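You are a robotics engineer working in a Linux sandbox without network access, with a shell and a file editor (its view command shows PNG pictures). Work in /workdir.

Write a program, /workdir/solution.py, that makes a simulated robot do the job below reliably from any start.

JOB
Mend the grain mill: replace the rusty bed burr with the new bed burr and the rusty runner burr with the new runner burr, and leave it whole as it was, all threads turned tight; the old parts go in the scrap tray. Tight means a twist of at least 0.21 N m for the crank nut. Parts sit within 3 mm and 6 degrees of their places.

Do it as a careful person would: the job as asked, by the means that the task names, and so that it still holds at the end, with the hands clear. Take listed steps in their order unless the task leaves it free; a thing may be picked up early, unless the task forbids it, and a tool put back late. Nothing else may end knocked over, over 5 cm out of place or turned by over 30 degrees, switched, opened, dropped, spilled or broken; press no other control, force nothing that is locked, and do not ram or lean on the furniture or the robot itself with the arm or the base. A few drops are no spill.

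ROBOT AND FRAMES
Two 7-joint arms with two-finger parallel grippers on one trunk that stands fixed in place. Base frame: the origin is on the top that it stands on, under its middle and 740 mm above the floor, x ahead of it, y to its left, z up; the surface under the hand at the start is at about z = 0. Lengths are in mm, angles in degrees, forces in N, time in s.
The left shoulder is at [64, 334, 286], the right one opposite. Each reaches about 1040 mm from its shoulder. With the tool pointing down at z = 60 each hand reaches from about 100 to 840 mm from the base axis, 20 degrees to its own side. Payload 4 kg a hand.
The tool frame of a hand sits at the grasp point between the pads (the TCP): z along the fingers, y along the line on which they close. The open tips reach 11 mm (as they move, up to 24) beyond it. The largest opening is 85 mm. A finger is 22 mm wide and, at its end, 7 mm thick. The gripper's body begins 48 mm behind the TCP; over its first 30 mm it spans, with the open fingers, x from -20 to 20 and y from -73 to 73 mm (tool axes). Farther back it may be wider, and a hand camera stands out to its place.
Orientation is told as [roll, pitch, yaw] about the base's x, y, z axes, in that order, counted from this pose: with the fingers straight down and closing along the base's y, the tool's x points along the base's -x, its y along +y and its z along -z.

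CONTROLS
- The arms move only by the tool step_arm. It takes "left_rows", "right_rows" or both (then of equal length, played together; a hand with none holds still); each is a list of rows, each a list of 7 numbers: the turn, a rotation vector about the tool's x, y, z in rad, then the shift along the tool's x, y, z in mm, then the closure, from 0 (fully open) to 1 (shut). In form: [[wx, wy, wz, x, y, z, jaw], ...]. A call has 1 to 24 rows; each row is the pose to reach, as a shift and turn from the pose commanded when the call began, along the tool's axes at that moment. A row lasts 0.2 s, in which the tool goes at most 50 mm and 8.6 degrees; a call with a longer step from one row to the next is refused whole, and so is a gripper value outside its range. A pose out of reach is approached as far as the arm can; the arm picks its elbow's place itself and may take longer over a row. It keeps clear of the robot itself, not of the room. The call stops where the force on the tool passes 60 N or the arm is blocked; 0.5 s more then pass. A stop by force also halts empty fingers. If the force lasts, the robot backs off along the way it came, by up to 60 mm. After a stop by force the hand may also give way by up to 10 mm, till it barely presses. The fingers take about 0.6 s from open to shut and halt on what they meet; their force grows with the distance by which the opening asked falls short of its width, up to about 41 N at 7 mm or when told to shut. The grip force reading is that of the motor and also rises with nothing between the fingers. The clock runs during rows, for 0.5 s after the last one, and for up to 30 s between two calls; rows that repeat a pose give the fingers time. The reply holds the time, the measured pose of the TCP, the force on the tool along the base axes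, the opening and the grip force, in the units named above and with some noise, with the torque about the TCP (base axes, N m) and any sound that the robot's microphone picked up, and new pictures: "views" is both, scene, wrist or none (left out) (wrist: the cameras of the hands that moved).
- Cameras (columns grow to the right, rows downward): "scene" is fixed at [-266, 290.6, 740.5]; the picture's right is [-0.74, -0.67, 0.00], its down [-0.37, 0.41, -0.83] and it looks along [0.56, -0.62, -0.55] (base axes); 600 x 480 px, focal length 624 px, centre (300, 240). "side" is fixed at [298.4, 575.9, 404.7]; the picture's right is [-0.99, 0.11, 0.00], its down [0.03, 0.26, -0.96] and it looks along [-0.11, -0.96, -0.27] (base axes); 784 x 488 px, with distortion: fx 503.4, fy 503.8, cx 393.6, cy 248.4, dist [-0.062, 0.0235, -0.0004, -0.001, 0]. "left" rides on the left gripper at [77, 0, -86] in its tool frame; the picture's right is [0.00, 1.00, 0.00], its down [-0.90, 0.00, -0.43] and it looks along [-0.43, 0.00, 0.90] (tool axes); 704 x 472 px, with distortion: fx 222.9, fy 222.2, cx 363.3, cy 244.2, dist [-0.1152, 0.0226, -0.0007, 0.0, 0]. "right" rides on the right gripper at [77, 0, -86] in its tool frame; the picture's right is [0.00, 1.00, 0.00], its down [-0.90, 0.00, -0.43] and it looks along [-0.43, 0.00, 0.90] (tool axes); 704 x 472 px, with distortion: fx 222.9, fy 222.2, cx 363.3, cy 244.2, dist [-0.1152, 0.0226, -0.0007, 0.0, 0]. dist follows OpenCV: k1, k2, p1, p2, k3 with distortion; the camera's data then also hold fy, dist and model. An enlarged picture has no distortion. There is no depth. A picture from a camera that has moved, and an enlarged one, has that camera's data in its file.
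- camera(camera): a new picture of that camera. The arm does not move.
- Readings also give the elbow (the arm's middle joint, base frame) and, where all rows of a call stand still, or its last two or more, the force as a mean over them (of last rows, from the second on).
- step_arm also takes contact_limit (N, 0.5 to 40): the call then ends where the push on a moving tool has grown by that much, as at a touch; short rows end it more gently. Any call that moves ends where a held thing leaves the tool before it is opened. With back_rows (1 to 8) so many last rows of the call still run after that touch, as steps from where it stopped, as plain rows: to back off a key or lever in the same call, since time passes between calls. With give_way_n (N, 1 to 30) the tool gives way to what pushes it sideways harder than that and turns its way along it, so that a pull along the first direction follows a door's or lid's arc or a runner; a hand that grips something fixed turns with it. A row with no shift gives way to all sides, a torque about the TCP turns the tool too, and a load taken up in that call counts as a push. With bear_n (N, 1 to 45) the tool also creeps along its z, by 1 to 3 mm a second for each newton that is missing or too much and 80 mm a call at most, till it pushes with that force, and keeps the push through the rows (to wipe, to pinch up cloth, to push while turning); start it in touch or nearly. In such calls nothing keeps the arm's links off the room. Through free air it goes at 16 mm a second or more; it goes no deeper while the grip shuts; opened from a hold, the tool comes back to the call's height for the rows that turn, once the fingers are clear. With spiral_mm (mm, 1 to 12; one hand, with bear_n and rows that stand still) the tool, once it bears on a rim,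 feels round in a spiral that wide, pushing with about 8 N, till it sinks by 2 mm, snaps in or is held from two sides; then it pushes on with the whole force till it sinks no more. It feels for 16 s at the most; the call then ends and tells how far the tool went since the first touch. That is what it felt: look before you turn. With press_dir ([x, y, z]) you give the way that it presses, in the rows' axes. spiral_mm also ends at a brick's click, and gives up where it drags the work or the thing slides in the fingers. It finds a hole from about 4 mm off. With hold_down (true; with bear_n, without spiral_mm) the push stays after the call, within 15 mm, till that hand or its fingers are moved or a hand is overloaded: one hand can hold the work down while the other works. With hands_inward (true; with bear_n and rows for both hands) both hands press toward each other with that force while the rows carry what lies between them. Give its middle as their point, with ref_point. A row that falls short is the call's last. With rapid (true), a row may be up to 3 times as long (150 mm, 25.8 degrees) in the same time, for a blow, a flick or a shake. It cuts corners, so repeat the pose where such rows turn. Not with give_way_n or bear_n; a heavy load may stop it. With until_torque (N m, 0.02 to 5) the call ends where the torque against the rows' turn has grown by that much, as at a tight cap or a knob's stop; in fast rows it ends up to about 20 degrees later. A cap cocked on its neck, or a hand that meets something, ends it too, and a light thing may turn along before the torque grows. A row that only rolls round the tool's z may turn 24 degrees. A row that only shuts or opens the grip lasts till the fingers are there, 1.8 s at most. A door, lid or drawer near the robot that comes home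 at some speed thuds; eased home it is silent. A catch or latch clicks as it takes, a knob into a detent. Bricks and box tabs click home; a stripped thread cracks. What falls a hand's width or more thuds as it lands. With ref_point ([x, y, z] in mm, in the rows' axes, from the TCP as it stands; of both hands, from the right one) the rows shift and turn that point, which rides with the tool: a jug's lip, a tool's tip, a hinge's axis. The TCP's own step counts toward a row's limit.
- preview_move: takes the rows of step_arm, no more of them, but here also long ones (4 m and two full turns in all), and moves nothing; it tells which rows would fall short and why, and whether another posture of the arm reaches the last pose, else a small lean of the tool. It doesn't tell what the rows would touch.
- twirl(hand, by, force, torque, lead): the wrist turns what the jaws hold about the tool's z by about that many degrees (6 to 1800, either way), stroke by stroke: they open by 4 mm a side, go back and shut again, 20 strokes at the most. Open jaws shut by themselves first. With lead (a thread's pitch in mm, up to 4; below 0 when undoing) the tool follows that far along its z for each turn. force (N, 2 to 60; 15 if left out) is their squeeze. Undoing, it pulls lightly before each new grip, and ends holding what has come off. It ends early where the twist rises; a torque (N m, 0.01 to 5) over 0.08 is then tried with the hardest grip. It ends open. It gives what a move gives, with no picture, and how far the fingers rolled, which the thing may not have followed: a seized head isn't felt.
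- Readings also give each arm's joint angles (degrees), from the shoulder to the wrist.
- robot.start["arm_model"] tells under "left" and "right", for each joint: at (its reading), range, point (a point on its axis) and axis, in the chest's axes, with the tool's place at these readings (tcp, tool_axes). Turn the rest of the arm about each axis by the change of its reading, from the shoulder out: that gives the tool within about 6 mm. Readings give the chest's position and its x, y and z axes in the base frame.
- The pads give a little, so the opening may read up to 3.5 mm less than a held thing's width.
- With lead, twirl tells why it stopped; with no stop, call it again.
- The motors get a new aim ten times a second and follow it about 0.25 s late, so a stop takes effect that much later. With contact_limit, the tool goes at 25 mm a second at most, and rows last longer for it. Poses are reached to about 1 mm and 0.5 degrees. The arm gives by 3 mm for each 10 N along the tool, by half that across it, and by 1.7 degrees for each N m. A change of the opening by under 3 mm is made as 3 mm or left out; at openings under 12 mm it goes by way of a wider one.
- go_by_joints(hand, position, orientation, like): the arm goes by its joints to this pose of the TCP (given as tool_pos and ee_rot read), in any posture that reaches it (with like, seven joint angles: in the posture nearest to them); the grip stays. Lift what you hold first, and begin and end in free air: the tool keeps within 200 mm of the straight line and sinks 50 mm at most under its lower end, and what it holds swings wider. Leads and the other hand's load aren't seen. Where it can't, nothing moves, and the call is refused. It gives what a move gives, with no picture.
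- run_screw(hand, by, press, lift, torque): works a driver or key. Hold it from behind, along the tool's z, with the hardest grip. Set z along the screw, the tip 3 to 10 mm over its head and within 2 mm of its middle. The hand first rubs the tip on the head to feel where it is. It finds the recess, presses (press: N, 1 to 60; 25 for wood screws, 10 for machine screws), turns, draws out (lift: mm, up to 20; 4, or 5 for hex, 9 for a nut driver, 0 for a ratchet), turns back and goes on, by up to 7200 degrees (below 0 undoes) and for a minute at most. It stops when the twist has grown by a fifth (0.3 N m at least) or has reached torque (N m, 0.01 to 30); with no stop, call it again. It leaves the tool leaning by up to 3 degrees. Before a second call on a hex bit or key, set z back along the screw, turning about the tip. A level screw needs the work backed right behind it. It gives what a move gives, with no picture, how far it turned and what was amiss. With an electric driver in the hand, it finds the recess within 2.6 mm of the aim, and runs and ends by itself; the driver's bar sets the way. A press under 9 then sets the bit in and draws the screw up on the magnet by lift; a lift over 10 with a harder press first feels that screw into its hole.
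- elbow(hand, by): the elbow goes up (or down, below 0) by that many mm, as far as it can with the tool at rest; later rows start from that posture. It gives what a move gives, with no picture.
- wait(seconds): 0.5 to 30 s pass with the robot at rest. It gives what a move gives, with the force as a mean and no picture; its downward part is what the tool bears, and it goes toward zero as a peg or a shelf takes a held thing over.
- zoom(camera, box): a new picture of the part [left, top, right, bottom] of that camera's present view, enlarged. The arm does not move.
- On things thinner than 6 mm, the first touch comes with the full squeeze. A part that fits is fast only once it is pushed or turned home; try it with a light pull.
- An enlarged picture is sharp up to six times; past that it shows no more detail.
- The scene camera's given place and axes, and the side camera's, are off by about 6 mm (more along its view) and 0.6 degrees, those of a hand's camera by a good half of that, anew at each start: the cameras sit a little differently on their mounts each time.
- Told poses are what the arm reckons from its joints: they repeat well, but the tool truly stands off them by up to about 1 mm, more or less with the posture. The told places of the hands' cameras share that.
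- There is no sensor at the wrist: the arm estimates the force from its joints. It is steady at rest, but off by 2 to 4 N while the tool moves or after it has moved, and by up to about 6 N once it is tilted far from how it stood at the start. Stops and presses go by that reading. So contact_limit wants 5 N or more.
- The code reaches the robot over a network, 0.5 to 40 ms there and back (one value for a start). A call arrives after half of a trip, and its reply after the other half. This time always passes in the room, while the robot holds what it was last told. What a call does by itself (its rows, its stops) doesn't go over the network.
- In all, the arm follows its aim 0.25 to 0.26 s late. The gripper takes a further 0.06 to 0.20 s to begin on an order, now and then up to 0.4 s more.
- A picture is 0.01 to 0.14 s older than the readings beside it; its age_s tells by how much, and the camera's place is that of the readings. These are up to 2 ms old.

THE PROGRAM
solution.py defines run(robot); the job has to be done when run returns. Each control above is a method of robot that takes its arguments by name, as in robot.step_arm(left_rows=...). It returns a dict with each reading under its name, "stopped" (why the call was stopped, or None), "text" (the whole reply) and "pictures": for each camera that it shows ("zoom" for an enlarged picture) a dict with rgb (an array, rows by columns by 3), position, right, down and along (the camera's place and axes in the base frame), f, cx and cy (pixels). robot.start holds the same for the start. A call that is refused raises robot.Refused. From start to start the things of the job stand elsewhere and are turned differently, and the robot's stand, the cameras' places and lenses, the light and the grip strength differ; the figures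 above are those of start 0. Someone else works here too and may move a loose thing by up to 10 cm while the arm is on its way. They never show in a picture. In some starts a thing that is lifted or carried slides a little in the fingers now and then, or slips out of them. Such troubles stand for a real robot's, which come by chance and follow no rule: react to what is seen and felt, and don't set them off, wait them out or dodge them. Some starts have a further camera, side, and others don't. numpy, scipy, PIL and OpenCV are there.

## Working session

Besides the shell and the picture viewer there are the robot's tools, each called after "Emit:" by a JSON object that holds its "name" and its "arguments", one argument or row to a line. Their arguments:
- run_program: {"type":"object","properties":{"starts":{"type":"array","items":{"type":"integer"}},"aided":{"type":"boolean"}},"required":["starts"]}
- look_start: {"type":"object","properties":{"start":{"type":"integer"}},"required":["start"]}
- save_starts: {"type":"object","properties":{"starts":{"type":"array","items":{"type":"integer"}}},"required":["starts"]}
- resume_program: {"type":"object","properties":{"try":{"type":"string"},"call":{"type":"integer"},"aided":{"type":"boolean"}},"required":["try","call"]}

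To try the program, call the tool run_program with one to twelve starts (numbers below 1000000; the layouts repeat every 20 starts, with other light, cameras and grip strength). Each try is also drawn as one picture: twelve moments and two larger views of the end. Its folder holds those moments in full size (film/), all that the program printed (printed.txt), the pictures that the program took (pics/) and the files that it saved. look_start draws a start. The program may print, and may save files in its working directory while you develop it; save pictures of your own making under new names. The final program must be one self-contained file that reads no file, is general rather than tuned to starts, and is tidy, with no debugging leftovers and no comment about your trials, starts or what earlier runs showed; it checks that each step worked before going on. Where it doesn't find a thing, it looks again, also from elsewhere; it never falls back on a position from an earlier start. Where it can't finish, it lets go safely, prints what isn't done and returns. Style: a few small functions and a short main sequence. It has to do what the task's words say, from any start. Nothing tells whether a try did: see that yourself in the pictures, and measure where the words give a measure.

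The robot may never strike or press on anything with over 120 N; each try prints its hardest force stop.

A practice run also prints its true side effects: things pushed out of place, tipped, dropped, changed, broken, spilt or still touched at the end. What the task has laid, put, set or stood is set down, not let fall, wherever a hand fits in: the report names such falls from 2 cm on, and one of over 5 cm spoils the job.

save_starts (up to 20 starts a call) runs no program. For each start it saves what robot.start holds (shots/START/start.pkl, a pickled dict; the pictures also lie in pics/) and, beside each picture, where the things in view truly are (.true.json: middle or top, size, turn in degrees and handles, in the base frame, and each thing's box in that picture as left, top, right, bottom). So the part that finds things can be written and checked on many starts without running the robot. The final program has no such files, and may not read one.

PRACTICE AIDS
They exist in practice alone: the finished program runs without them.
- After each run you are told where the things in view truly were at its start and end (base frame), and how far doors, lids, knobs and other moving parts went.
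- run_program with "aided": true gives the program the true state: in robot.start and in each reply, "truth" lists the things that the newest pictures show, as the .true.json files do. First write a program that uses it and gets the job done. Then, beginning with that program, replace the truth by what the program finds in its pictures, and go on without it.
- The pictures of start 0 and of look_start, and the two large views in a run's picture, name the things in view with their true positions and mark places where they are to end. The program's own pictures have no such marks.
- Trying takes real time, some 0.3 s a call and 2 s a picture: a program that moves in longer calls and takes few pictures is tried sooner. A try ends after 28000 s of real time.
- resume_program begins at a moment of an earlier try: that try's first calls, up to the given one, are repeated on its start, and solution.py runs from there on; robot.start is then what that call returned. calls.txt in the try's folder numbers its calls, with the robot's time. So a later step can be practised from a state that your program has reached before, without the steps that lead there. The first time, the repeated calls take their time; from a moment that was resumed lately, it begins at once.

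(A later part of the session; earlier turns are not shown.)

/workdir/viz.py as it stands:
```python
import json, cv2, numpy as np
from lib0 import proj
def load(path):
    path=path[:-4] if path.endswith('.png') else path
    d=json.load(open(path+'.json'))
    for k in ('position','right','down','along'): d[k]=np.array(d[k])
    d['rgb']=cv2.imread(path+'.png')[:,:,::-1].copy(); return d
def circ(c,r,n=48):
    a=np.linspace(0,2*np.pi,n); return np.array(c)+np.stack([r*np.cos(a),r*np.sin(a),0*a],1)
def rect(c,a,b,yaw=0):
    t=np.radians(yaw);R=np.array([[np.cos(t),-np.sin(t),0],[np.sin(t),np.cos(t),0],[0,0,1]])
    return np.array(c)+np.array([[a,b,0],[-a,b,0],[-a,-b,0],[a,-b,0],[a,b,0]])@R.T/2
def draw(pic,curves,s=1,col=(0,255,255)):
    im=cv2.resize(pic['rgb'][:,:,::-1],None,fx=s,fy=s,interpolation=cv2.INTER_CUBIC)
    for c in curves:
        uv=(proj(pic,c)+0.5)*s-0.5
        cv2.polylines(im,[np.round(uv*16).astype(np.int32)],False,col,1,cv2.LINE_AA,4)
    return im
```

```bash
cd /workdir; cat src/f_bench.py src/h_job.py
```

```text
# ---------------------------------------------------------------- the bench

@dataclass
class Bench:
    """What is known of the table and the things on it."""
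    left: Arm
    right: Arm
    nut: Part = field(default_factory=crank_nut)
    crank: Part = field(default_factory=mill_crank)
    hopper: Part = field(default_factory=mill_hopper)
    old_runner: Part = field(default_factory=lambda: runner_burr("rusty runner burr", "rust"))
    old_bed: Part = field(default_factory=lambda: bed_burr("rusty bed burr", "rust"))
    new_runner: Part = field(default_factory=lambda: runner_burr("new runner burr", "steel"))
    new_bed: Part = field(default_factory=lambda: bed_burr("new bed burr", "steel"))
    mill: np.ndarray = None
    tray: np.ndarray = None
    bare: np.ndarray = None                         # map of where the table is known to be free
    others: list = field(default_factory=list)      # obstacles that the job has no use for

    @property
    def parts(self):
        return [self.nut, self.crank, self.hopper, self.old_runner, self.old_bed, self.new_runner, self.new_bed]

    def seat(self, part):
        return pose(self.mill[:3, 3] + part.seat_z * UP, part.yaw)

    def on_spindle(self, where):
        return gap(where, self.mill) < 6

    def obstacles(self, but=None):
        found = placed(np.eye(4), TRUNK_SOLIDS) + placed(self.mill, MILL_SOLIDS) + self.others
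        found += placed(self.tray, TRAY_SOLIDS) if self.tray is not None else []
        known = [part for part in self.parts if part.pose is not None and not part.missing and part is not but]
        return found + [solid for part in known for solid in bounds(part)]

    def comfort(self, arm, part, width, tools, floor=0.0):
        """How well each tool pose suits taking or leaving a part that rests at this height; 0 if it does not."""
        balls = hand_balls(width + 16)
        room = clearance(tools, balls, [solid for solid in self.obstacles(part) if solid[5] > floor + 1])
        lowest = (carried(tools, balls[:, :3])[..., 2] - balls[:, 3]).min(1) - floor
        reach = np.minimum(arm.reach(tools), arm.reach(pose(110 * UP) @ tools))
        margin = np.min([reach, room, 25 * lowest - 5], 0)
        return (margin > 3) * (np.minimum(margin, 25) + np.minimum(room, 60) / 20 + reach / 30 - 8 * tools[:, 2, 2])


def routes(bench, arm, target):
    """Ways to a pose, up, across and down, each with its room for the hand and what it holds; best first."""
    balls, start = hand_balls(arm.width if arm.part else arm.opening), arm.tool
    if arm.part:
        tipped = max(lean_of(end @ arm.hold) for end in (start, target)) > 20
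        balls = np.vstack([balls, [(*apply(arm.hold, np.array([x, 0, z])), a + radius, radius * tipped)
                                   for x, a, radius, height in arm.part.solids for z in (0, height)]])
    obstacles, found = bench.obstacles(arm.part), []
    if gap(start, target) > 80 or start[:3, 2] @ target[:3, 2] < 0.9:
        obstacles.append((0, 0, 999, 999, 0, 70, 0))    # keep above low things that were not noticed
    detour = [arm.from_polar(-50 * arm.sign, 450, 340, *arm.polar(end)[3:]) for end in (start, target)]
    for via, lifts in product(([], detour), sorted(product((0, 20, 50, 90, 140, 200, 270), repeat=2), key=sum)):
        first, last = (shifted(end, lift * UP) for end, lift in zip((start, target), lifts))
        poses = np.array(arm.path([first, first, *via, last], 20.0))
        room = min(clearance(poses, balls, obstacles).min(), 4 * arm.reach(poses).min() + 8, 20)
        found.append((room - sum(lifts) / 100 - len(via), room, [first] * (lifts[0] > 0) + via + [last] * (lifts[1] > 0)))
        if room == 20:
            break
    return [route[1:] for route in sorted(found, key=lambda route: -route[0])]


def travel(bench, arm, target):
    if arm.reading["t"] > TIME_LIMIT:
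        raise Hopeless("the time is up")
    ways = routes(bench, arm, target)[:20:4]
    room, corners = next((way for way in ways if way[0] == 20 or arm.can_follow(*way[1], target)), ways[0])
    LOG("travel room %.0f via" % room, [round(c[2, 3]) for c in corners])  # DEV
    arm.parked = False
    if arm.move(*corners, target, stride=30.0 if arm.part else 40.0):
        arm.refused.append(target)
        raise Failed(f"the {arm.side} arm was held up on its way")
    if abs(np.sin(np.radians(arm.read("joint angles")[1:3])).prod()) > 0.4:
        arm.call("elbow", hand=arm.side, by=250)


def can_reach(bench, arm, tool):
    """Whether the arm can come down to a tool pose."""
    above = shifted(tool, 90 * UP)
    if arm.can_follow(*routes(bench, arm, above)[0][1], above, tool):
        return True
    arm.refused.append(tool)
    return False


def best_in_reach(bench, arm, scores, *tools):
    """Index of the best score whose tool poses the arm can get to, or None."""
    for _ in range(25):
        worth = scores * np.prod([arm.trust(some) for some in tools], 0)
        at = np.unravel_index(worth.argmax(), worth.shape)
        if worth[at] < 2:
            break
        LOG("try %.1f" % worth[at], *[np.round(arm.polar(some[at])) for some in tools])  # DEV
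        if all(can_reach(bench, arm, some[at]) for some in tools):
            return at
    return None


def hover(bench, arm, point, unlike=()):
    """Bring the camera to where it sees a point unhindered, from another side than in those views."""
    ahead, balls, obstacles = bearing(point - arm.shoulder), hand_balls(85), bench.obstacles()
    tools = np.array([pose(point * [1, 1, 0], ahead + turn) @ tool_pose([-back, side, z], 0, tilt)
                      for z in (250, 320, 400) for back, tilt in ((40, 0), (130, 20), (-60, 0), (220, 35))
                      for turn in (0, -45, 45, -85, 85) for side in (0, -140, 140)])
    rays = carried(tools, balls[:1, :3])[:, 0] - point
    rays /= np.linalg.norm(rays, axis=1, keepdims=True)
    lines = point + rays[:, None] * np.arange(50, 200, 15)[:, None]
    hidden = ((beside(lines, obstacles) < 10) & (lines[..., 2:] < np.array(obstacles)[:, 5])).any((1, 2))
    news = [np.linalg.norm(rays - (view.position - point) / np.linalg.norm(view.position - point), axis=1) for view in unlike]
    room = np.minimum(clearance(tools, balls, obstacles), arm.reach(tools))
    worth = np.minimum(room, 20) + 15 * ~hidden + 20 * np.min([np.full(len(tools), 0.6), *news], 0) - np.arange(len(tools)) / 30
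    at = best_in_reach(bench, arm, (room > 8) * worth, tools)
    if at is None:
        raise Failed("the camera cannot be brought there")
    arm.opening = 85.0
    travel(bench, arm, tools[at])


def park(bench, arm):
    if not arm.parked:
        travel(bench, arm, arm.from_polar(*PARKING[arm.side]))
        arm.unfold(*PARKING[arm.side])
        arm.parked = True


# ---------------------------------------------------------------- the first look round

PARKING = {"left": (45, 300, 450), "right": (-95, 300, 450)}
LOOKOUTS = [(-45, 280, 420), (0, 330, 400), (-70, 480, 400), (-35, 480, 400)]


def find_mill(bench, views):
    for lookout in LOOKOUTS:
        bench.left.unfold(*lookout)
        views.append(bench.left.look())
        score, bench.mill = match(views, MILL_MARKS, range(-45, 45, 9), agree=2)
        LOG("mill %.2f" % score, P(bench.mill))  # DEV
        if score > 0.55:
            return
    raise Failed("the mill was not found")


def calibrate(bench, views):
    """Look at the spindle's tip from several sides to learn both its place and the camera's error."""
    arm, tip, seen = bench.left, pose(bench.mill[:3, 3] + TIP_Z * UP), []
    outline, ahead = np.vstack([TIP, circle(4.3, 0), circle(14.3, 0)]), bearing(tip[:3, 3] - arm.shoulder)
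    for turn, tilt, back, z in ((0, 0, 40, 330), (75, 0, 0, 250), (45, 30, 0, 270), (0, 0, 70, 250), (-75, 0, 0, 250)):
        travel(bench, arm, tool_pose(bench.mill[:3, 3] - back * unit(ahead + turn) + z * UP, ahead + turn, tilt))
        views.append(arm.look())
        view = arm.zoom(tip[None, :3, 3], 32)
        score, found = fit(view, outline, tip, 16)
        if score > 0.25:
            tip = fit(view, TIP, found, 1)[1]
            seen.append((view, view.project(tip[:3, 3])))
        LOG("cal %.2f" % score, P(tip))  # DEV
    if len(seen) < 4:
        raise Failed("the crank nut was not found on the mill")

    def misses(x):
        off = [(View(view.picture, x[:6]).project(x[6:]) - pixel) / view.scale(x[6:]) for view, pixel in seen]
        return np.concatenate([np.ravel(off) / 0.25, x[:3] / 3.5, x[3:6] / 0.35, [(x[8] - TIP_Z) / 0.7]])
    solved = least_squares(misses, np.r_[np.zeros(6), tip[:3, 3]], loss="soft_l1").x
    LOG("calib", np.round(solved, 2), np.round(misses(solved)[:-7] * .25, 2))  # DEV
    arm.mount, bench.mill[:2, 3] = solved[:6], solved[6:8]


def note_mill(bench, views):
    """Note how the mill and its crank are turned, to put all back that way."""
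    yaws = np.arange(-180, 180, 1.0)
    bars = np.array([[bench.mill[:3, 3] + r * unit(yaw) + 169 * UP for r in range(40, 70, 3)] for yaw in yaws])
    dark = sum(view.shows("black", bars).mean(1) for view in views)
    crank_yaw = bearing(sum(unit(yaw) for yaw in yaws[dark > 0.9 * dark.max()]))
    plates = [fit(views[0], box(*size, PLATE_Z, count=20), bench.mill, 2, 12) for size in ((120, 128), (128, 120))]
    bench.mill = pose(bench.mill[:3, 3], yaw_of(max(plates, key=lambda plate: plate[0])[1]))
    LOG("crank yaw %.1f plate %.1f" % (crank_yaw, yaw_of(bench.mill)), [round(p[0], 2) for p in plates])  # DEV
    for part in bench.parts:
        part.yaw = yaw_of(bench.mill) if part in (bench.old_bed, bench.new_bed) else crank_yaw
        if part not in (bench.new_bed, bench.new_runner):
            part.pose = bench.seat(part)


def find_new_burrs(bench, views):
    """The two steel discs, told apart by a close look at one."""
    first = match(views, DISC_MARKS, agree=3)
    second = match(views, DISC_MARKS, allowed=~around(first[1], 50), agree=3)
    LOG("discs %.2f %.2f" % (first[0], second[0]), P(first[1]), P(second[1]))  # DEV
    burrs = [bench.new_bed, bench.new_runner]
    hover(bench, bench.left, first[1][:3, 3])
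    views.append(bench.left.look())
    fits = [sight(bench.left, burr, first[1], 12) for burr in burrs]
    if fits[1][0] > fits[0][0]:
        burrs.reverse(), fits.reverse()
    burrs[0].pose, burrs[0].missing = fits[0][1], fits[0][0] < GOOD_FIT
    burrs[1].pose, burrs[1].missing = second[1], second[0] < 0.6


def note_table(bench, views):
    """Find the tray, the leaflet, the new burrs and whatever else stands on the table."""
    score, tray = match(views, TRAY_MARKS, range(0, 180, 10), agree=2)
    bench.tray = tray if score > 0.75 else None
    LOG("tray %.2f" % score, P(tray))  # DEV
    score, leaflet = match(views, LEAFLET_MARKS, range(-30, 31, 3), agree=2)
    LOG("leaflet %.2f" % score, P(leaflet))  # DEV
    bench.others = placed(leaflet, LEAFLET_SOLIDS) if score > 0.5 else []
    find_new_burrs(bench, views)
    solid = [np.max([cv2.blur(view.plane("wood", z), (3, 3)) for view in views], 0) < 0.6 for z in (0, 25, 50, 75)]
    cells = np.dstack([GRID_X, GRID_Y])
    unknown = solid[0] & solid[1] & (beside(cells, bench.obstacles()).min(2) > 12)
    count, labels = cv2.connectedComponents(cv2.morphologyEx(unknown.astype(np.uint8), cv2.MORPH_OPEN, np.ones((7, 7))))
    for blob in (labels == k for k in range(1, count)):
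        middle, radius = cv2.minEnclosingCircle(cells[blob].astype(np.float32))
        if radius < 90 and solid[0][around(pose([*middle, 0]), radius + 25) & ~blob].mean() < 0.35:
            bench.others.append((*middle, 0, 0, radius, 25 * sum(level[blob].mean() > 0.3 for level in solid) + 10, 0))
            LOG("other", np.round(bench.others[-1]))  # DEV
    own = [around(part.pose, 45) for part in (bench.new_bed, bench.new_runner) if not part.missing]
    bench.bare = np.any([~solid[0], *own], 0)
    SAVE("bare.png", bench.bare)  # DEV


def survey(bench):
    start = bench.left.robot.start["pictures"]
    views = [View(start["right"]), View(start["left"])]
    bench.right.unfold(*PARKING["right"])
    bench.right.parked = True
    find_mill(bench, views)
    calibrate(bench, views)
    views[1:] = [View(view.picture, bench.left.mount) for view in views[1:]]
    note_mill(bench, views[-5:])
    note_table(bench, views)

# ---------------------------------------------------------------- the crank nut

PITCH = 1.25
THREAD = 7.5        # how far the nut rises till it is off
STROKE = 170.0


def nut_rise(bench):
    return max(bench.nut.pose[2, 3] - bench.nut.seat_z, 0)


def nut_grip(bench, turn):
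    """The grip on the nut with the hand turned from straight ahead."""
    heading = bearing(bench.mill[:3, 3] - bench.left.shoulder) + turn - yaw_of(bench.nut.pose)
    return bench.nut.handles[0].grips(headings=[heading], tilts=[0])[0]


def roll(arm, angle, rise, **options):
    """Roll the hand clockwise about its own axis."""
    count = int(abs(angle) / 24) + 1
    jaw = 1 - arm.opening / 85
    return arm.step([[0, 0, np.radians(angle) * k / count, 0, 0, -rise * k / count, jaw] for k in range(1, count + 1)], **options)


def stroke(bench, angle, **options):
    """Take the nut anew and turn it along its thread, clockwise by angle; tells whether it was stopped."""
    arm, nut, turn = bench.left, bench.nut, np.sign(angle) * STROKE / 2
    width, grip = nut.handles[0].width, nut_grip(bench, turn)
    if arm.part:
        arm.part = None
        arm.grip(width + 10)
        roll(arm, arm.polar(arm.tool)[3] - turn, (nut.pose @ grip)[2, 3] - arm.tool[2, 3])
        arm.settle(nut.pose @ grip)
        held = clasp(arm, nut, width)
    else:
        arm.opening = width + 16
        travel(bench, arm, shifted(nut.pose @ grip, 35 * UP))
        held = close_on(arm, nut, width, grip)
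    if not held:
        nut.lose(nut.pose, "is not on the spindle")
    rise = nut_rise(bench)
    stopped = roll(arm, angle, max(-PITCH * angle / 360, -rise), **options)
    rise = np.clip(rise - PITCH * (turn - arm.polar(arm.tool)[3]) / 360, 0, THREAD)
    nut.pose = shifted(bench.seat(nut), rise * UP)
    LOG("rise %.2f" % rise)  # DEV
    return stopped


def comes_free(arm):
    """Try the held nut with a light pull."""
    tool, before = arm.tool, arm.read("contact_force")[2]
    arm.move(shifted(tool, 4 * UP), shifted(tool, 4 * UP))
    LOG("pull %.1f" % (arm.read("contact_force")[2] - before))  # DEV
    if arm.read("contact_force")[2] - before > -5:
        return True
    arm.move(tool)
    return False


def unscrew(bench):
    for _ in range(28):
        stroke(bench, -STROKE)
        if nut_rise(bench) > THREAD - 0.01 and comes_free(bench.left):
            return lift_clear(bench, bench.left)
    raise Failed("the crank nut does not come off")


def is_tight(bench):
    """Turn the held nut on till the fingers slide round it, then measure the twist that it bears."""
    arm = bench.left
    stroke(bench, 45)
    arm.part, arm.opening = None, 45.0
    arm.call("twirl", hand=arm.side, by=90, force=60, torque=0.27, lead=PITCH)
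    tight = "torque asked" in (arm.reading["stopped"] or "")
    arm.rise(40)
    return tight


def screw_on(bench):
    for _ in range(28):
        near = nut_rise(bench) < 1.5
        stopped = stroke(bench, STROKE, **({"until_torque": 0.35} if near else {}))
        if (stopped or nut_rise(bench) == 0) and is_tight(bench):
            bench.nut.pose = bench.seat(bench.nut)
            return
    raise Failed("the crank nut does not get tight")


# ---------------------------------------------------------------- the steps of the job

def ways_up(part):
    """The attitudes in which to put a part down next: upright if that can be done, else on its side."""
    attitude = shifted(part.pose, -part.pose[:3, 3])
    if lean_of(attitude) > 150:
        return [UPRIGHT, [pose([0, 0, 0], pitch=90) @ pose([0, 0, 0], spin) for spin in range(0, 360, 40)]]
    return [UPRIGHT, [attitude]] if lean_of(attitude) > 45 else [UPRIGHT]


def fetch(bench, part):
    """Bring a part, with either hand and any grip, nearer to standing where the left hand takes it well."""
    for arm, other in ((bench.left, bench.right), (bench.right, bench.left)):
        park(bench, other)
        for attitudes in ways_up(part):
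            goals = free_places(bench, arm, part, attitudes, 3)
            if any(take(bench, arm, part, handle, handle.tilts, goals) for handle in part.handles):
                return lay_aside(bench, arm, attitudes, 3)
    raise Failed(f"the {part.name} is out of reach")


def pick_up(bench, part, goals):
    """Get a part into the left hand so that it can be left at one of the goals."""
    for _ in range(4):
        park(bench, bench.right)
        if lean_of(part.pose) < 5 and take(bench, bench.left, part, part.handles[0], part.tilts, goals):
            return
        fetch(bench, part)
    raise Failed(f"the {part.name} cannot be taken as it must")


def take_off(bench, part):
    """Take a part off the mill and stand it on the table."""
    for _ in range(4):
        if lean_of(part.pose) < 5 and part.pose[2, 3] < 3:
            return
        if not bench.on_spindle(part.pose):
            fetch(bench, part)
            continue
        if part is bench.nut:
            unscrew(bench)
        else:
            pick_up(bench, part, free_places(bench, bench.left, part))
        lay_aside(bench, bench.left)
    raise Failed(f"the {part.name} does not stand on the table")


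def scrap(bench, part):
    """Put a part into the tray."""
    goals = tray_places(bench, part)
    if (abs(part.hull(np.linalg.inv(bench.tray) @ part.pose)[:, :2]) > [101, 61]).any():
        pick_up(bench, part, goals)
        lay_in_tray(bench, bench.left)


def mount(bench, part):
    """Put a part on its seat in the mill."""
    arm = bench.left
    pick_up(bench, part, seats(bench, part))
    put_on(bench, arm)
    if part is bench.crank:
        square_up(arm)
    let_go(arm, TIP_Z + 20 - part.seat_z - part.handles[0].tip_z)
    seat = pose(bench.seat(part)[:3, 3], yaw_of(part.pose))
    score, found = sight(arm, part, seat, 3, 8)
    part.pose = pose(seat[:3, 3], yaw_of(found))
    if score < GOOD_FIT:
        part.lose(seat, "is not on its seat")


def fasten(bench, nut):
    """Put the nut on the spindle and turn it tight."""
    if not bench.on_spindle(nut.pose):
        pick_up(bench, nut, seats(bench, nut))
        put_on(bench, bench.left, THREAD)
        nut.pose = shifted(bench.seat(nut), THREAD * UP)
    screw_on(bench)


def empty_hands(bench):
    """After a mishap, put down whatever is held."""
    for arm in (bench.left, bench.right):
        if arm.slipped:
            free_fingers(arm)
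        elif arm.part and bench.on_spindle(arm.tool @ arm.hold) and arm.part.underside(arm.tool @ arm.hold) < TIP_Z:
            part = arm.part
            part.pose, part.missing = arm.tool @ arm.hold, True
            free_fingers(arm)
        elif arm.part:
            lay_aside(bench, arm, count=3)


def persist(bench, action, *parts):
    """Do a step, starting it anew after a mishap."""
    for attempt in range(7):
        try:
            empty_hands(bench)
            if any(part.missing for part in parts):
                search(bench, *parts)
            elif attempt and bench.mill is not None:
                park(bench, bench.left)
            return action(bench, *parts)
        except Failed as mishap:
            print(mishap)
            LOG("MISHAP", mishap)  # DEV
    raise Hopeless("it keeps going wrong")


def give_up(bench):
    """Put down whatever is held and draw the hands back."""
    try:
        empty_hands(bench)
    except (Failed, Hopeless, bench.left.robot.Refused):
        for arm in (bench.left, bench.right):
            if arm.part or arm.slipped:
                free_fingers(arm)


def run(robot):
    bench = Bench(Arm(robot, "left"), Arm(robot, "right"))
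    steps = [(take_off, bench.nut), (take_off, bench.crank), (take_off, bench.hopper),
             (scrap, bench.old_runner), (scrap, bench.old_bed),
             (mount, bench.new_bed), (mount, bench.new_runner),
             (mount, bench.hopper), (mount, bench.crank), (fasten, bench.nut)]
    try:
        persist(bench, survey)
        while steps:
            STAGE(bench, *steps[0])  # DEV
            persist(bench, *steps[0])
            steps.pop(0)
            bench.left.refused.clear()
        bench.left.rise(60)
        EXTRA(bench.left)  # DEV
        print("the mill is mended")
    except (Hopeless, robot.Refused) as trouble:
        print(f"{trouble}; not done:", ", ".join(f"{action.__name__} {part.name}" for action, part in steps))
        EXTRA(bench.left)  # DEV
        give_up(bench)
    print("t", bench.left.reading["t"])  # DEV
```

```bash
cd /workdir; cat src/g_handle.py
```

```text
# ---------------------------------------------------------------- finding and taking a part

GOOD_FIT = 0.3


def sight(arm, part, guess, span, turn=None):
    """Fit a part's outline to a close picture: its score and pose."""
    view = arm.zoom(apply(guess, part.outline[:, :3]), span + 4)
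    if view is None:
        return 0.0, guess
    score, found = fit(view, part.outline, guess, span, min(part.period / 2, 45 if turn is None else turn))
    LOG("sight", part.name, "%.2f" % score, P(found), TRUE(part))  # DEV
    OVER(view, part.outline, found, part.name + " %.2f" % score, guess, arm)  # DEV
    return score, found


def likely_place(bench, part, views, tried):
    """The best patch of the part's colour and size, on the table or on the mill: its score and middle."""
    allowed = beside(np.dstack([GRID_X, GRID_Y]), placed(np.eye(4), TRUNK_SOLIDS) + bench.others).min(2) > 0
    for other in bench.parts:
        if other.colour == part.colour and not other.missing:
            allowed &= ~around(other.pose, 35)
    found = []
    for level, region in ((0, ~around(bench.mill, 70)), (PLATE_Z, around(bench.mill, 90)), (160, around(bench.mill, 90))):
        z, outside = level + part.middle[2] + 5, 1.8 * part.radius
        marks = [(part.colour, z, ring(0, 0.8 * part.radius), 1), (part.colour, z, ring(outside, outside + 12), -1)]
        for point in tried:
            region &= ~around(pose(point), 30 * (abs(point[2] - z) < 40))
        score, where = match(views, marks, allowed=allowed & region, agree=2)
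        found.append((score, where[:3, 3] + z * UP))
    return max(found, key=lambda place: place[0])


def settled(bench, part, where):
    """A fitted pose, set straight where the part must be lying flat or sitting on the spindle."""
    if len(part.handles) == 2 and lean_of(where) > 90:
        where = where @ part.handles[1].foot
    if lean_of(where) < 7:
        where = pose(where[:3, 3], yaw_of(where if part.period else part.pose))
        if bench.on_spindle(where):
            where[:2, 3] = bench.mill[:2, 3]
    drop = min(np.array([0, 18, PLATE_Z, part.seat_z]) - part.underside(where), key=abs)
    return shifted(where, drop * (abs(drop) < 3) * UP)


def examine(bench, part, point):
    """Look at a point from three sides; tells whether the part lies there, in whatever attitude."""
    arm, views = bench.left, []
    for _ in range(3):
        hover(bench, arm, point, views)
        views.append(arm.zoom(point[None], np.linalg.norm(part.hull(pose(-part.middle)), axis=1).max() + 30))
        views = [view for view in views if view is not None]
    score, found = fit_freely(views, part, point) if views else (0, None)
    EXAMINED(bench, part, point, views, score, found)  # DEV
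    if score > 0.25:
        part.pose, part.missing = settled(bench, part, found), False
    return not part.missing


def search(bench, part):
    """Look for a part where it was last believed to be, then round the mill, then all over the table."""
    arm, last, views, tried = bench.left, part.pose[:3, 3] * [1, 1, 0], [], []
    seat = apply(bench.seat(part), part.middle) + 8 * UP
    park(bench, bench.right)
    if gap(part.pose, bench.mill) < 30 and examine(bench, part, seat):
        return
    for point in (last, bench.mill[:3, 3], *(arm.from_polar(*lookout)[:3, 3] * [1, 1, 0] for lookout in LOOKOUTS)):
        for _ in range(2):
            hover(bench, arm, point, views[-1:])
            views.append(arm.look())
            SEARCHED(bench, part, views[-1])  # DEV
        for _ in range(2):
            score, place = likely_place(bench, part, views, tried)
            LOG("likely", part.name, "%.2f" % score, np.round(place), TRUE(part))  # DEV
            if score < 0.3:
                break
            if examine(bench, part, place):
                return
            tried.append(place)
    if not examine(bench, part, seat):
        raise Hopeless(f"the {part.name} was not found")


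def plan_grip(bench, arm, part, width, grips, goals):
    """The best grip by which a part can be taken and left at one of the goals, or None."""
    taking = bench.comfort(arm, part, width, part.pose @ grips, part.underside(part.pose))
    grips, taking = grips[taking > 0], taking[taking > 0]
    if not len(grips) or not len(goals):
        return None
    ends = np.array(goals)[:, None] @ grips
    leaving = np.array([bench.comfort(arm, part, width, some, part.underside(goal)) for some, goal in zip(ends, goals)])
    LOG("plan", part.name, arm.side, "grips", len(grips), "pairs", (leaving > 0).sum())  # DEV
    scores = (leaving > 0) * (np.minimum(taking, leaving) + 0.2 * (taking + leaving))
    at = best_in_reach(bench, arm, scores, np.broadcast_to(part.pose @ grips, ends.shape), ends)
    return None if at is None else grips[at[1]]


def clasp(arm, part, width):
    """Shut the fingers on a part; tells whether it is held."""
    arm.grip(width - 10)
    if not arm.feels(width):
        return False
    arm.part, arm.width, arm.hold = part, width, np.linalg.inv(arm.tool) @ part.pose
    return True


def close_on(arm, part, width, grip):
    """Come down round a part and grip it; tells whether it is held."""
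    tool = part.pose @ grip
    touched = arm.move(tool, stride=5, contact_limit=8)
    if not touched or arm.tool[2, 3] < tool[2, 3] + 3:
        arm.settle(shifted(tool, (arm.tool[2, 3] + 1.5 - tool[2, 3]) * touched * UP))
        if clasp(arm, part, width):
            arm.hold[1, 3] = np.linalg.inv(grip)[1, 3]
            return True
        arm.grip(width + 16)
    arm.refused.append(tool)
    arm.rise(part.height + 20)
    return False


def lift_clear(bench, arm):
    """Raise the held part off the spindle or whatever it lies on."""
    where = arm.tool @ arm.hold
    rise = TIP_Z + 10 - where[2, 3] if bench.on_spindle(where) else 30
    if rise > 3 and arm.rise(rise):
        raise Failed(f"the {arm.part.name} is stuck")


def take(bench, arm, part, handle, tilts, goals):
    """Pick a part up so that it can be left at one of the goals; tells whether the arm can."""
    for _ in range(4):
        grip = plan_grip(bench, arm, part, handle.width, handle.grips(tilts=tilts), goals)
        if grip is None:
            return False
        known, seated = part.pose, bench.on_spindle(part.pose)
        above = pose((max(TIP_Z + 20 - known[2, 3] - handle.tip_z, 30) if seated else 80) * UP)
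        arm.opening = handle.width + 16
        travel(bench, arm, above @ known @ grip)
        score, found = sight(arm, part, known, *((3, 8) if seated else (12, 45) if lean_of(known) < 5 else (5, 4)))
        if score > GOOD_FIT:
            part.pose = shifted(found, known[:3, 3] - found[:3, 3]) if seated else found
        elif not seated and lean_of(known) < 5:
            part.lose(known, "is not where it was")
        if gap(known, part.pose) < 8 and abs(wrap(yaw_of(known) - yaw_of(part.pose))) < 10:
            arm.move(above @ part.pose @ grip)
            if close_on(arm, part, handle.width, grip):
                lift_clear(bench, arm)
                return True
    part.lose(part.pose, "could not be gripped")


def let_go(arm, rise):
    part, arm.part = arm.part, None
    part.pose = arm.tool @ arm.hold
    arm.grip(arm.width + 16)
    arm.rise(rise)


def free_fingers(arm):
    """Set down whatever is between the fingers right where it is, open them and draw back."""
    arm.part, arm.slipped = None, False
    arm.grip(arm.opening)
    if arm.read("grip_width") > arm.opening + 2:
        arm.move(shifted(arm.tool, (20 - arm.tool[2, 3]) * UP), stride=5, contact_limit=6)
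    arm.grip(arm.width + 16)
    arm.rise(80)


# ---------------------------------------------------------------- laying a part down

UPRIGHT = (np.eye(4),)


def free_spots(bench, arm, part, size):
    """A few bare spots near the mill, off the way to the tray, where this arm and the left one work with ease."""
    room = (cv2.distanceTransform(bench.bare.astype(np.uint8), cv2.DIST_L2, 5) * CELL)[::12, ::12].ravel()
    spots = np.dstack([GRID_X, GRID_Y, 0 * GRID_X])[::12, ::12].reshape(-1, 3)
    shunned = placed(np.eye(4), TRUNK_SOLIDS) + (placed(bench.tray, TRAY_SOLIDS) if bench.tray is not None else [])
    room = np.min([room, beside(spots, bench.obstacles(part)).min(1), beside(spots, shunned).min(1) - 50], 0)
    worth = np.minimum(room - size, 40) / 2 - np.linalg.norm(spots - bench.mill[:3, 3], axis=1) / 16
    for hand in {arm, bench.left}:
        worth -= np.maximum(abs(np.hypot(*(spots - hand.shoulder).T[:2]) - 500) - 190, 0) / 4
    near = [k for k in np.argsort(-worth) if room[k] > size + 10][:90]
    if not near:
        raise Failed(f"there is no room for the {part.name}")
    handle = part.handles[0]
    grips = handle.grips(headings=range(0, 360, 20), tilts=part.tilts[-1:] if arm is bench.left else (0, 20))
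    tools = np.vstack([pose(spots[k]) @ grips for k in near])
    ease = [np.sort(bench.comfort(hand, part, handle.width, tools).reshape(len(near), -1))[:, -5:].mean(1)
            for hand in {arm, bench.left}]
    worth, chosen = worth[near] + 1.5 * np.min(ease, 0), []
    for k in np.argsort(-worth):
        if worth[k] > worth.max() - 15 and all(np.linalg.norm(spots[near[k]] - spot) > 80 for spot in chosen):
            chosen.append(spots[near[k]])
    return chosen


def free_places(bench, arm, part, attitudes=UPRIGHT, count=1):
    """Poses for a part on the table, from which the left hand can take it again and stand it up."""
    tipped, goals = lean_of(attitudes[0]) > 45, []
    for spot in free_spots(bench, arm, part, 56 if tipped or part is bench.crank else part.radius)[:count]:
        for attitude, yaw in product(attitudes, range(0, 360, 20)):
            turned = pose([0, 0, 0], yaw) @ attitude
            low, high = part.hull(turned).min(0), part.hull(turned).max(0)
            goals.append(shifted(turned, spot - [*(low + high)[:2] / 2, low[2]]))
    again = [(handle.width, handle.grips(tilts=(-45, 45, 54) if tipped else part.tilts[-1:]))
             for handle in (part.handles if tipped else part.handles[:1])]
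    ease = np.array([max(bench.comfort(bench.left, part, width, goal @ grips).max() for width, grips in again) for goal in goals])
    return [goal for goal, score in zip(goals, ease) if score >= ease.max() - 10]


def tray_places(bench, part):
    """Poses in the tray: its far end for the tall runner, any free spot for the bed."""
    if bench.tray is None:
        raise Hopeless("the scrap tray was not found")
    away = np.sign((bench.tray[:3, 3] - bench.left.shoulder) @ bench.tray[:3, 0])
    along = (32, 55) if part is bench.old_runner else (-55, -40, -20, 40, 55)
    spots = apply(bench.tray, np.array([[away * u, v, 4] for u in along for v in (0, -16, 16)]))
    spots = spots[beside(spots, bench.obstacles(part)).min(1) > part.radius + 9]
    return [pose(spot, yaw) for spot in spots for yaw in range(0, 360, 30)]


def best_goal(bench, arm, goals):
    """The goal at which the arm can best leave what it holds."""
    tools = np.reshape(goals, (-1, 4, 4)) @ np.linalg.inv(arm.hold)
    at = None
    if goals:
        scores = bench.comfort(arm, arm.part, arm.width, tools, arm.part.underside(goals[0]) - 1)
        at = best_in_reach(bench, arm, scores, tools)
    if at is None:
        raise Failed(f"the {arm.part.name} cannot be brought to its place")
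    return goals[at[0]]


def stand_off(bench, arm, goal, z, back):
    """Hold the part at a height, short of its goal where there is room, so that the camera sees both."""
    tool = shifted(goal, (z - arm.part.underside(goal)) * UP) @ np.linalg.inv(arm.hold)
    tools = np.array([shifted(tool, -back * k * unit(tool_angles(tool)[0])) for k in (1, 0.7, 0.4, 0)])
    room = np.minimum(clearance(tools, hand_balls(arm.width), bench.obstacles(arm.part)), 4 * arm.reach(tools))
    travel(bench, arm, tools[(np.minimum(room, 20) * arm.trust(tools).round()).argmax()])


def lower(bench, arm, goal):
    """Set the held part down on what is under it."""
    part, tool = arm.part, goal @ np.linalg.inv(arm.hold)
    travel(bench, arm, shifted(tool, 40 * UP))
    sight(arm, part, arm.tool @ arm.hold, 4, 4)  # DEV
    arm.move(shifted(tool, -6 * UP), stride=5, contact_limit=6)
    LOG("set down at", P(arm.tool @ arm.hold))  # DEV
    let_go(arm, 70)
    score, part.pose = sight(arm, part, goal, 10, 10)
    if score < GOOD_FIT:
        part.lose(goal, "is not where it was put")


def lay_aside(bench, arm, attitudes=UPRIGHT, count=1):
    """Put the held part on a free place of the table."""
    for _ in range(4):
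        goal = best_goal(bench, arm, free_places(bench, arm, arm.part, attitudes, count))
        stand_off(bench, arm, goal, 110, arm.part.radius + 14)
        wood = arm.look().shows("wood", apply(goal, arm.part.core[None]) * [1, 1, 0]).mean()
        LOG("spot wood %.2f" % wood)  # DEV
        if wood > 0.4:
            return lower(bench, arm, goal)
        bench.bare &= ~around(goal, 40)
    raise Failed(f"there is no room for the {arm.part.name}")


def lay_in_tray(bench, arm):
    """See where the tray stands now, and set the held part down in it."""
    for z, back in ((140, 110), (250, 140)):
        stand_off(bench, arm, best_goal(bench, arm, tray_places(bench, arm.part)), z, back)
        view = arm.look()
        score, tray = fit(view, TRAY_RIM, bench.tray, 105, 15)
        steel = view.shows("steel", apply(tray, TRAY_RIM[None, :, :3] * 0.7)).mean()
        LOG("tray again %.2f steel %.2f" % (score, steel), P(tray))  # DEV
        if score > GOOD_FIT and steel > 0.3:
            bench.tray = tray
            return lower(bench, arm, best_goal(bench, arm, tray_places(bench, arm.part)))
    raise Failed("the scrap tray is not where it was")


# ---------------------------------------------------------------- putting a part on the spindle

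def seats(bench, part):
    """Where a part may go; the crank has to suit the runner's square as it stands."""
    if part is bench.crank:
        return [bench.seat(part) @ pose([0, 0, 0], wrap(yaw_of(bench.new_runner.pose) - part.yaw, 90))]
    step = 10 if part is bench.nut else part.period or 360
    return [bench.seat(part) @ pose([0, 0, 0], yaw) for yaw in range(0, 360, step)]


def aim(bench, arm, goal):
    """Measure the held part against the spindle's tip: the tool pose that puts it at its goal."""
    part = arm.part
    stand_off(bench, arm, goal, TIP_Z + 10, part.radius + 14)
    score, found = sight(arm, part, arm.tool @ arm.hold, 6, 6)
    if score < GOOD_FIT:
        raise Failed(f"the {part.name} has shifted in the fingers")
    arm.hold = np.linalg.inv(arm.tool) @ found
    tip = pose(bench.mill[:3, 3] + TIP_Z * UP)
    view = arm.zoom(tip[None, :3, 3], 14)
    score, tip = fit(view, TIP, tip, 2.5)
    LOG("tip %.2f" % score, np.round(tip[:2, 3] - bench.mill[:2, 3], 2))  # DEV
    if score > 0.4:
        goal = shifted(goal, (tip[:3, 3] - goal[:3, 3]) * [1, 1, 0])
    return goal @ np.linalg.inv(arm.hold)


def press_down(arm, force, rows=None, **options):
    down = (-UP @ arm.tool[:3, :3]).tolist()
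    arm.step(rows or arm.rows([arm.tool] * 5), bear_n=force, press_dir=down, **options)


def swung(arm, yaw):
    """The tool pose that turns the held part about its own axis."""
    middle = (arm.tool @ arm.hold)[:3, 3]
    return pose(middle, yaw) @ pose(-middle) @ arm.tool


def slide_on(bench, arm, tool):
    """Lower the held part along the spindle to this tool pose; tells whether it got there."""
    def short():
        return arm.tool[2, 3] - tool[2, 3]
    above = shifted(tool, short() * UP)
    arm.move(above, stride=20)
    arm.settle(above)
    for _ in range(4):
        arm.move(shifted(arm.tool, -(short() + 4) * UP), stride=5, contact_limit=8)
        LOG("short %.1f" % short())  # DEV
        sight(arm, arm.part, arm.tool @ arm.hold, 3, 3)  # DEV
        if short() < 1.5:
            return True
        before = short()
        press_down(arm, 10, spiral_mm=2.5)
        LOG("after spiral short %.1f" % short())  # DEV
        if short() > before - 2 and arm.part.period:
            press_down(arm, 8, arm.rows([swung(arm, yaw) for yaw in (1.5, 3, 4.5, 3, 0, -1.5, -3, -4.5, -3, 0)]))
            LOG("after wiggle short %.1f" % short())  # DEV
        if short() < 1.5:
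            return True
        if short() > before - 2:
            return False
    return False


def put_on(bench, arm, rest=0.0):
    """Put the held part on the spindle, down to rest above its seat."""
    for _ in range(2):
        goal = best_goal(bench, arm, seats(bench, arm.part))
        if slide_on(bench, arm, shifted(aim(bench, arm, goal), rest * UP)):
            return
        lift_clear(bench, arm)
    raise Failed(f"the {arm.part.name} does not go on")


def square_up(arm):
    """Turn the seated part that is still held to how it was."""
    score, found = sight(arm, arm.part, arm.tool @ arm.hold, 3, 8)
    off = wrap(arm.part.yaw + 1 - yaw_of(found), arm.part.period)
    if score > GOOD_FIT and abs(off) > 1.5:
        arm.move(swung(arm, off), stride=5)
```

```bash
cd /workdir; cat t_mock.py; cat mockall.sh; cat tl.py; grep -n "room -" tmp/mock/log8.txt
```

```text
import sys,os,pickle,glob,time
sys.path.insert(0,'/workdir')
from stats import truth
from viz import load
TR={s:truth(s) for s in range(20)}; ST={s:pickle.load(open(f'shots/{s}/start.pkl','rb')) for s in range(20)}
src=open('solution.py').read(); os.makedirs('tmp/mock',exist_ok=True); os.chdir('tmp/mock')
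exec(src)
LOGCALL=lambda *a:None; OVER=lambda *a:None; EXTRA=lambda *a:None; SAVE=lambda *a:None; STAGE=lambda b,a,p:LOG('=====',a.__name__,p.name)
class Mock:
    class Refused(Exception): pass
    def __init__(s,k):
        s.start=dict(ST[k]); s.state={x:tool_pose(s.start[x+'_tool_pos'],180) for x in('left','right')}; s.t=0; s.w={'left':85,'right':85}; s.bench=None; s.calls=0; s.minroom=99; s.maxz=0
    def reply(s,stopped=None):
        r=dict(t=s.t,stopped=stopped,text='')
        for x,T in s.state.items():
            h,t,ro=tool_angles(T); r.update({x+'_tool_pos':T[:3,3].copy(),x+'_ee_rot':[ro,t,h-180],x+'_grip_width':s.w[x],x+'_joint angles':[0]*7,x+'_finger_force':30,x+'_contact_force':[0,0,0],x+'_wrist_torque':[0,0,.5 if s.w[x]<30 else 0]})
        return r
    def go_by_joints(s,hand,position,orientation,like): s.state[hand]=tool_pose(position,orientation[2]+180); s.t+=4; return s.reply()
    def twirl(s,**k): return s.reply('torque asked')
    def preview_move(s,**k):
        rows=np.array(list(k.values())[0]); R=Rotation.from_rotvec(np.vstack([[0,0,0],rows[:,:3]]))
        if np.degrees((R[:-1].inv()*R[1:]).magnitude()).sum()>720 or np.linalg.norm(np.diff(np.vstack([[0,0,0],rows[:,3:6]]),axis=0),axis=1).sum()>4000: print('preview too long')
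        return dict(text='every row is in reach')
    def step_arm(s,**k):
        x='left' if 'left_rows' in k else 'right'; rows=k[x+'_rows']; assert 1<=len(rows)<=24; B=s.state[x]; prev=B; s.calls+=1; arm=getattr(s.bench,x)
        for r in rows:
            D=np.eye(4); D[:3,:3]=Rotation.from_rotvec(r[:3]).as_matrix(); D[:3,3]=r[3:6]; T=B@D; d=np.linalg.inv(prev)@T
            rv=np.degrees(Rotation.from_matrix(d[:3,:3]).as_rotvec()); L=np.linalg.norm(d[:3,3])
            assert L<=50 and (np.linalg.norm(rv)<=8.6 or (np.hypot(*rv[:2])<.1 and abs(rv[2])<=24.001)),(rv,L)
            s.t+=max(.2,L/25 if 'contact_limit' in k else 0,abs(rv[2])/70); prev=T; w=85*(1-r[6])
            if w<s.w[x]-1 or w>s.w[x]: 
                s.w[x]=w
                for p in s.bench.parts:
                    for h in p.handles:
                        if abs(h.width-10-w)<.1: s.w[x]=h.width-1
            if arm.part and 'contact_limit' in k:
                W=T@arm.hold; floor=arm.part.seat_z+(7.5 if arm.part is s.bench.nut else 0) if s.bench.on_spindle(W) else 0
                if W[2,3]<floor: s.state[x]=shifted(T,(floor-W[2,3])*UP); s.t+=.5; return s.reply('force')
            if arm.reach(T[None])[0]<-2 and s.t>10: LOG('REACH',arm.reach(T[None]),np.round(arm.polar(T))); s.minroom=min(s.minroom,arm.reach(T[None])[0])
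        s.state[x]=prev; s.t+=.5; return s.reply()
class V:
    def shows(s,*a): return np.ones(3)
Arm.look=lambda s:V(); Arm.zoom=lambda *a:None
sight=lambda arm,part,guess,span,turn=None:(1,guess)
fit=lambda v,o,g,*a:(1,g)
match=lambda *a,**k:(0,np.eye(4))
def survey(b):
    r=b.left.robot; r.bench=b; T=TR[K]; M=np.array(T['mill hopper']['centre'])*[1,1,0]
    b.right.unfold(*PARKING['right']); b.right.parked=True; b.left.unfold(*LOOKOUTS[0])
    b.mill=pose(M); b.tray=pose(M+[40,-290,0],90); L=T.get('mill leaflet',dict(centre=[500,-100,0],yaw=-90))
    b.others=placed(pose(np.array(L['centre'])*[1,1,0],L['yaw']+90)@pose([-97,0,0]),LEAFLET_SOLIDS)+[(*(M[:2]+[130,280]),0,0,25,60,0),(*(M[:2]+[130,460]),0,0,60,110,0)]
    for p in b.parts:
        p.yaw=-90; p.pose=b.seat(p)
        if p.name in T and 'new' in p.name: p.pose=pose(np.array(T[p.name]['centre'])*[1,1,0],T[p.name]['yaw'])
    b.bare=(GRID_X<650)&(GRID_X>-60)&(abs(GRID_Y)<600)
for K in [int(a) for a in sys.argv[1:]] or range(20):
    _LOG=open(f'log{K}.txt','w'); t=time.time(); r=Mock(K); print(K,end=' '); run(r); _LOG.close()
    L=open(f'log{K}.txt').read().split('\n'); pl=[(l.split(),n.split()) for l,n in zip(L,L[1:]) if l.startswith('plan')]
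    print('    calls',r.calls,'reach',round(r.minroom),'%.0fs'%(time.time()-t),' '.join('%s%s:%s'%(w[1][0]+w[2][0],'R' if 'right' in w else '',n[1][:2] if n[0]=='try' else '-') for w,n in pl), 'travel',min(float(l.split()[2]) for l in L if l.startswith('travel')))
(python3 t_mock.py 0 1 2 3 4 5 6 7 8 9 > tmp/m1.txt 2>&1 & python3 t_mock.py 10 11 12 13 14 15 16 17 18 19 > tmp/m2.txt 2>&1; wait); cat tmp/m1.txt tmp/m2.txt | grep -v "^t " | paste - - | sed 's/the mill is mended/ok/' | cut -c1-220
# helpers for offline tests: load the sources without running anything
import sys,os,glob,re,pickle,time
sys.path.insert(0,'/workdir')
from viz import load
from stats import truth
os.makedirs('/workdir/tmp/off',exist_ok=True)
_src=''.join(open(f).read()+'\n\n' for f in sorted(glob.glob('/workdir/src/[a-y]_*.py')))
os.chdir('/workdir/tmp/off'); exec(_src); os.chdir('/workdir')
np.set_printoptions(suppress=True,precision=2,linewidth=200)
def mount_of(d):
    return pickle.load(open(sorted(glob.glob(d+'/state_*.pkl'))[0],'rb'))['mount']
def over(view,outline,where,col=(255,255,0),im=None):
    im=view.rgb[:,:,::-1].copy() if im is None else im
    for u in view.project(apply(where,outline[:,:3])): cv2.circle(im,tuple(int(x) for x in np.round(np.clip(u,-99,9999)*16)),20,col,-1,cv2.LINE_AA,4)
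    return im
81:travel room -210 via []
88:travel room -172 via [333]
```

```bash
cd /workdir; sed -n 55,110p tmp/mock/log8.txt | cut -c1-200
```

```text
travel room 20 via [276, 217]
tray again 1.00 steel 1.00 (180.0 -320.0 0.0 y90.0 l0.0)
try 33.7 [-79. 686.  61. -51.  38.   0.]
preview 3 every row is in reach
travel room 20 via [151]
set down at (180.0 -352.0 0.0 y-90.0 l0.0)
===== scrap rusty bed burr
plan rusty bed burr left grips 9 pairs 65
try 20.9 [-77. 364. 116. -43.  27.   0.] [-79. 616.  28. -11.  27.   0.]
preview 5 every row is in reach
preview 3 every row is in reach
travel room 20 via [252]
try 21.6 [-79. 616.  28. -11.  27.   0.]
preview 5 every row is in reach
travel room 20 via [273]
tray again 1.00 steel 1.00 (180.0 -320.0 0.0 y90.0 l0.0)
try 21.6 [-79. 616.  28. -11.  27.   0.]
preview 2 every row is in reach
travel room 20 via [118]
set down at (180.0 -280.0 0.0 y-60.0 l0.0)
===== mount new bed burr
plan new bed burr left grips 19 pairs 688
try 42.4 [-90. 189.  23. -86. -45.   0.] [ 19. 471.  23. -69. -45.   0.]
preview 5 every row is in reach
preview 15 every row is in reach
preview 4 every row is in reach
travel room -210 via []
REACH [-7.76554023] [-86. 331. 100. -61. -21.   0.]
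REACH [-24.75108595] [-87. 303. 101. -66. -26.   0.]
REACH [-45.19084246] [-88. 274. 101. -71. -31.   0.]
try 34.9 [ 19. 471.  23. -69. -45.   0.]
preview 10 every row is in reach
preview 11 every row is in reach
travel room -172 via [333]
REACH [-49.33735984] [-73. 229.  95. -84. -45.   0.]
REACH [-34.37062208] [-69. 238. 104. -84. -45.   0.]
REACH [-20.3287687] [-66. 246. 112. -83. -45.   0.]
REACH [-6.96689273] [-62. 254. 121. -83. -45.   0.]
spot wood 1.00
travel room 20 via []
set down at (500.0 490.0 0.0 y-60.0 l0.0)
plan new bed burr left grips 21 pairs 19
try 24.0 [ 20. 463.  24. -30.  27.   0.] [-77. 365. 116. -53.  27.  -0.]
preview 5 every row is in reach
preview 11 every row is in reach
travel room 20 via [113, 124]
try 13.9 [-77. 365. 116. -53.  27.   0.]
preview 10 every row is in reach
travel room 20 via [144, 243]
tip 1.00 [0. 0.]
short 0.0
===== mount new runner burr
plan new runner burr left grips 36 pairs 87
try 34.8 [-47. 296.  56. -13.   0.   0.] [-77. 369. 160.  -3.   0.   0.]
preview 4 every row is in reach
preview 3 every row is in reach
```

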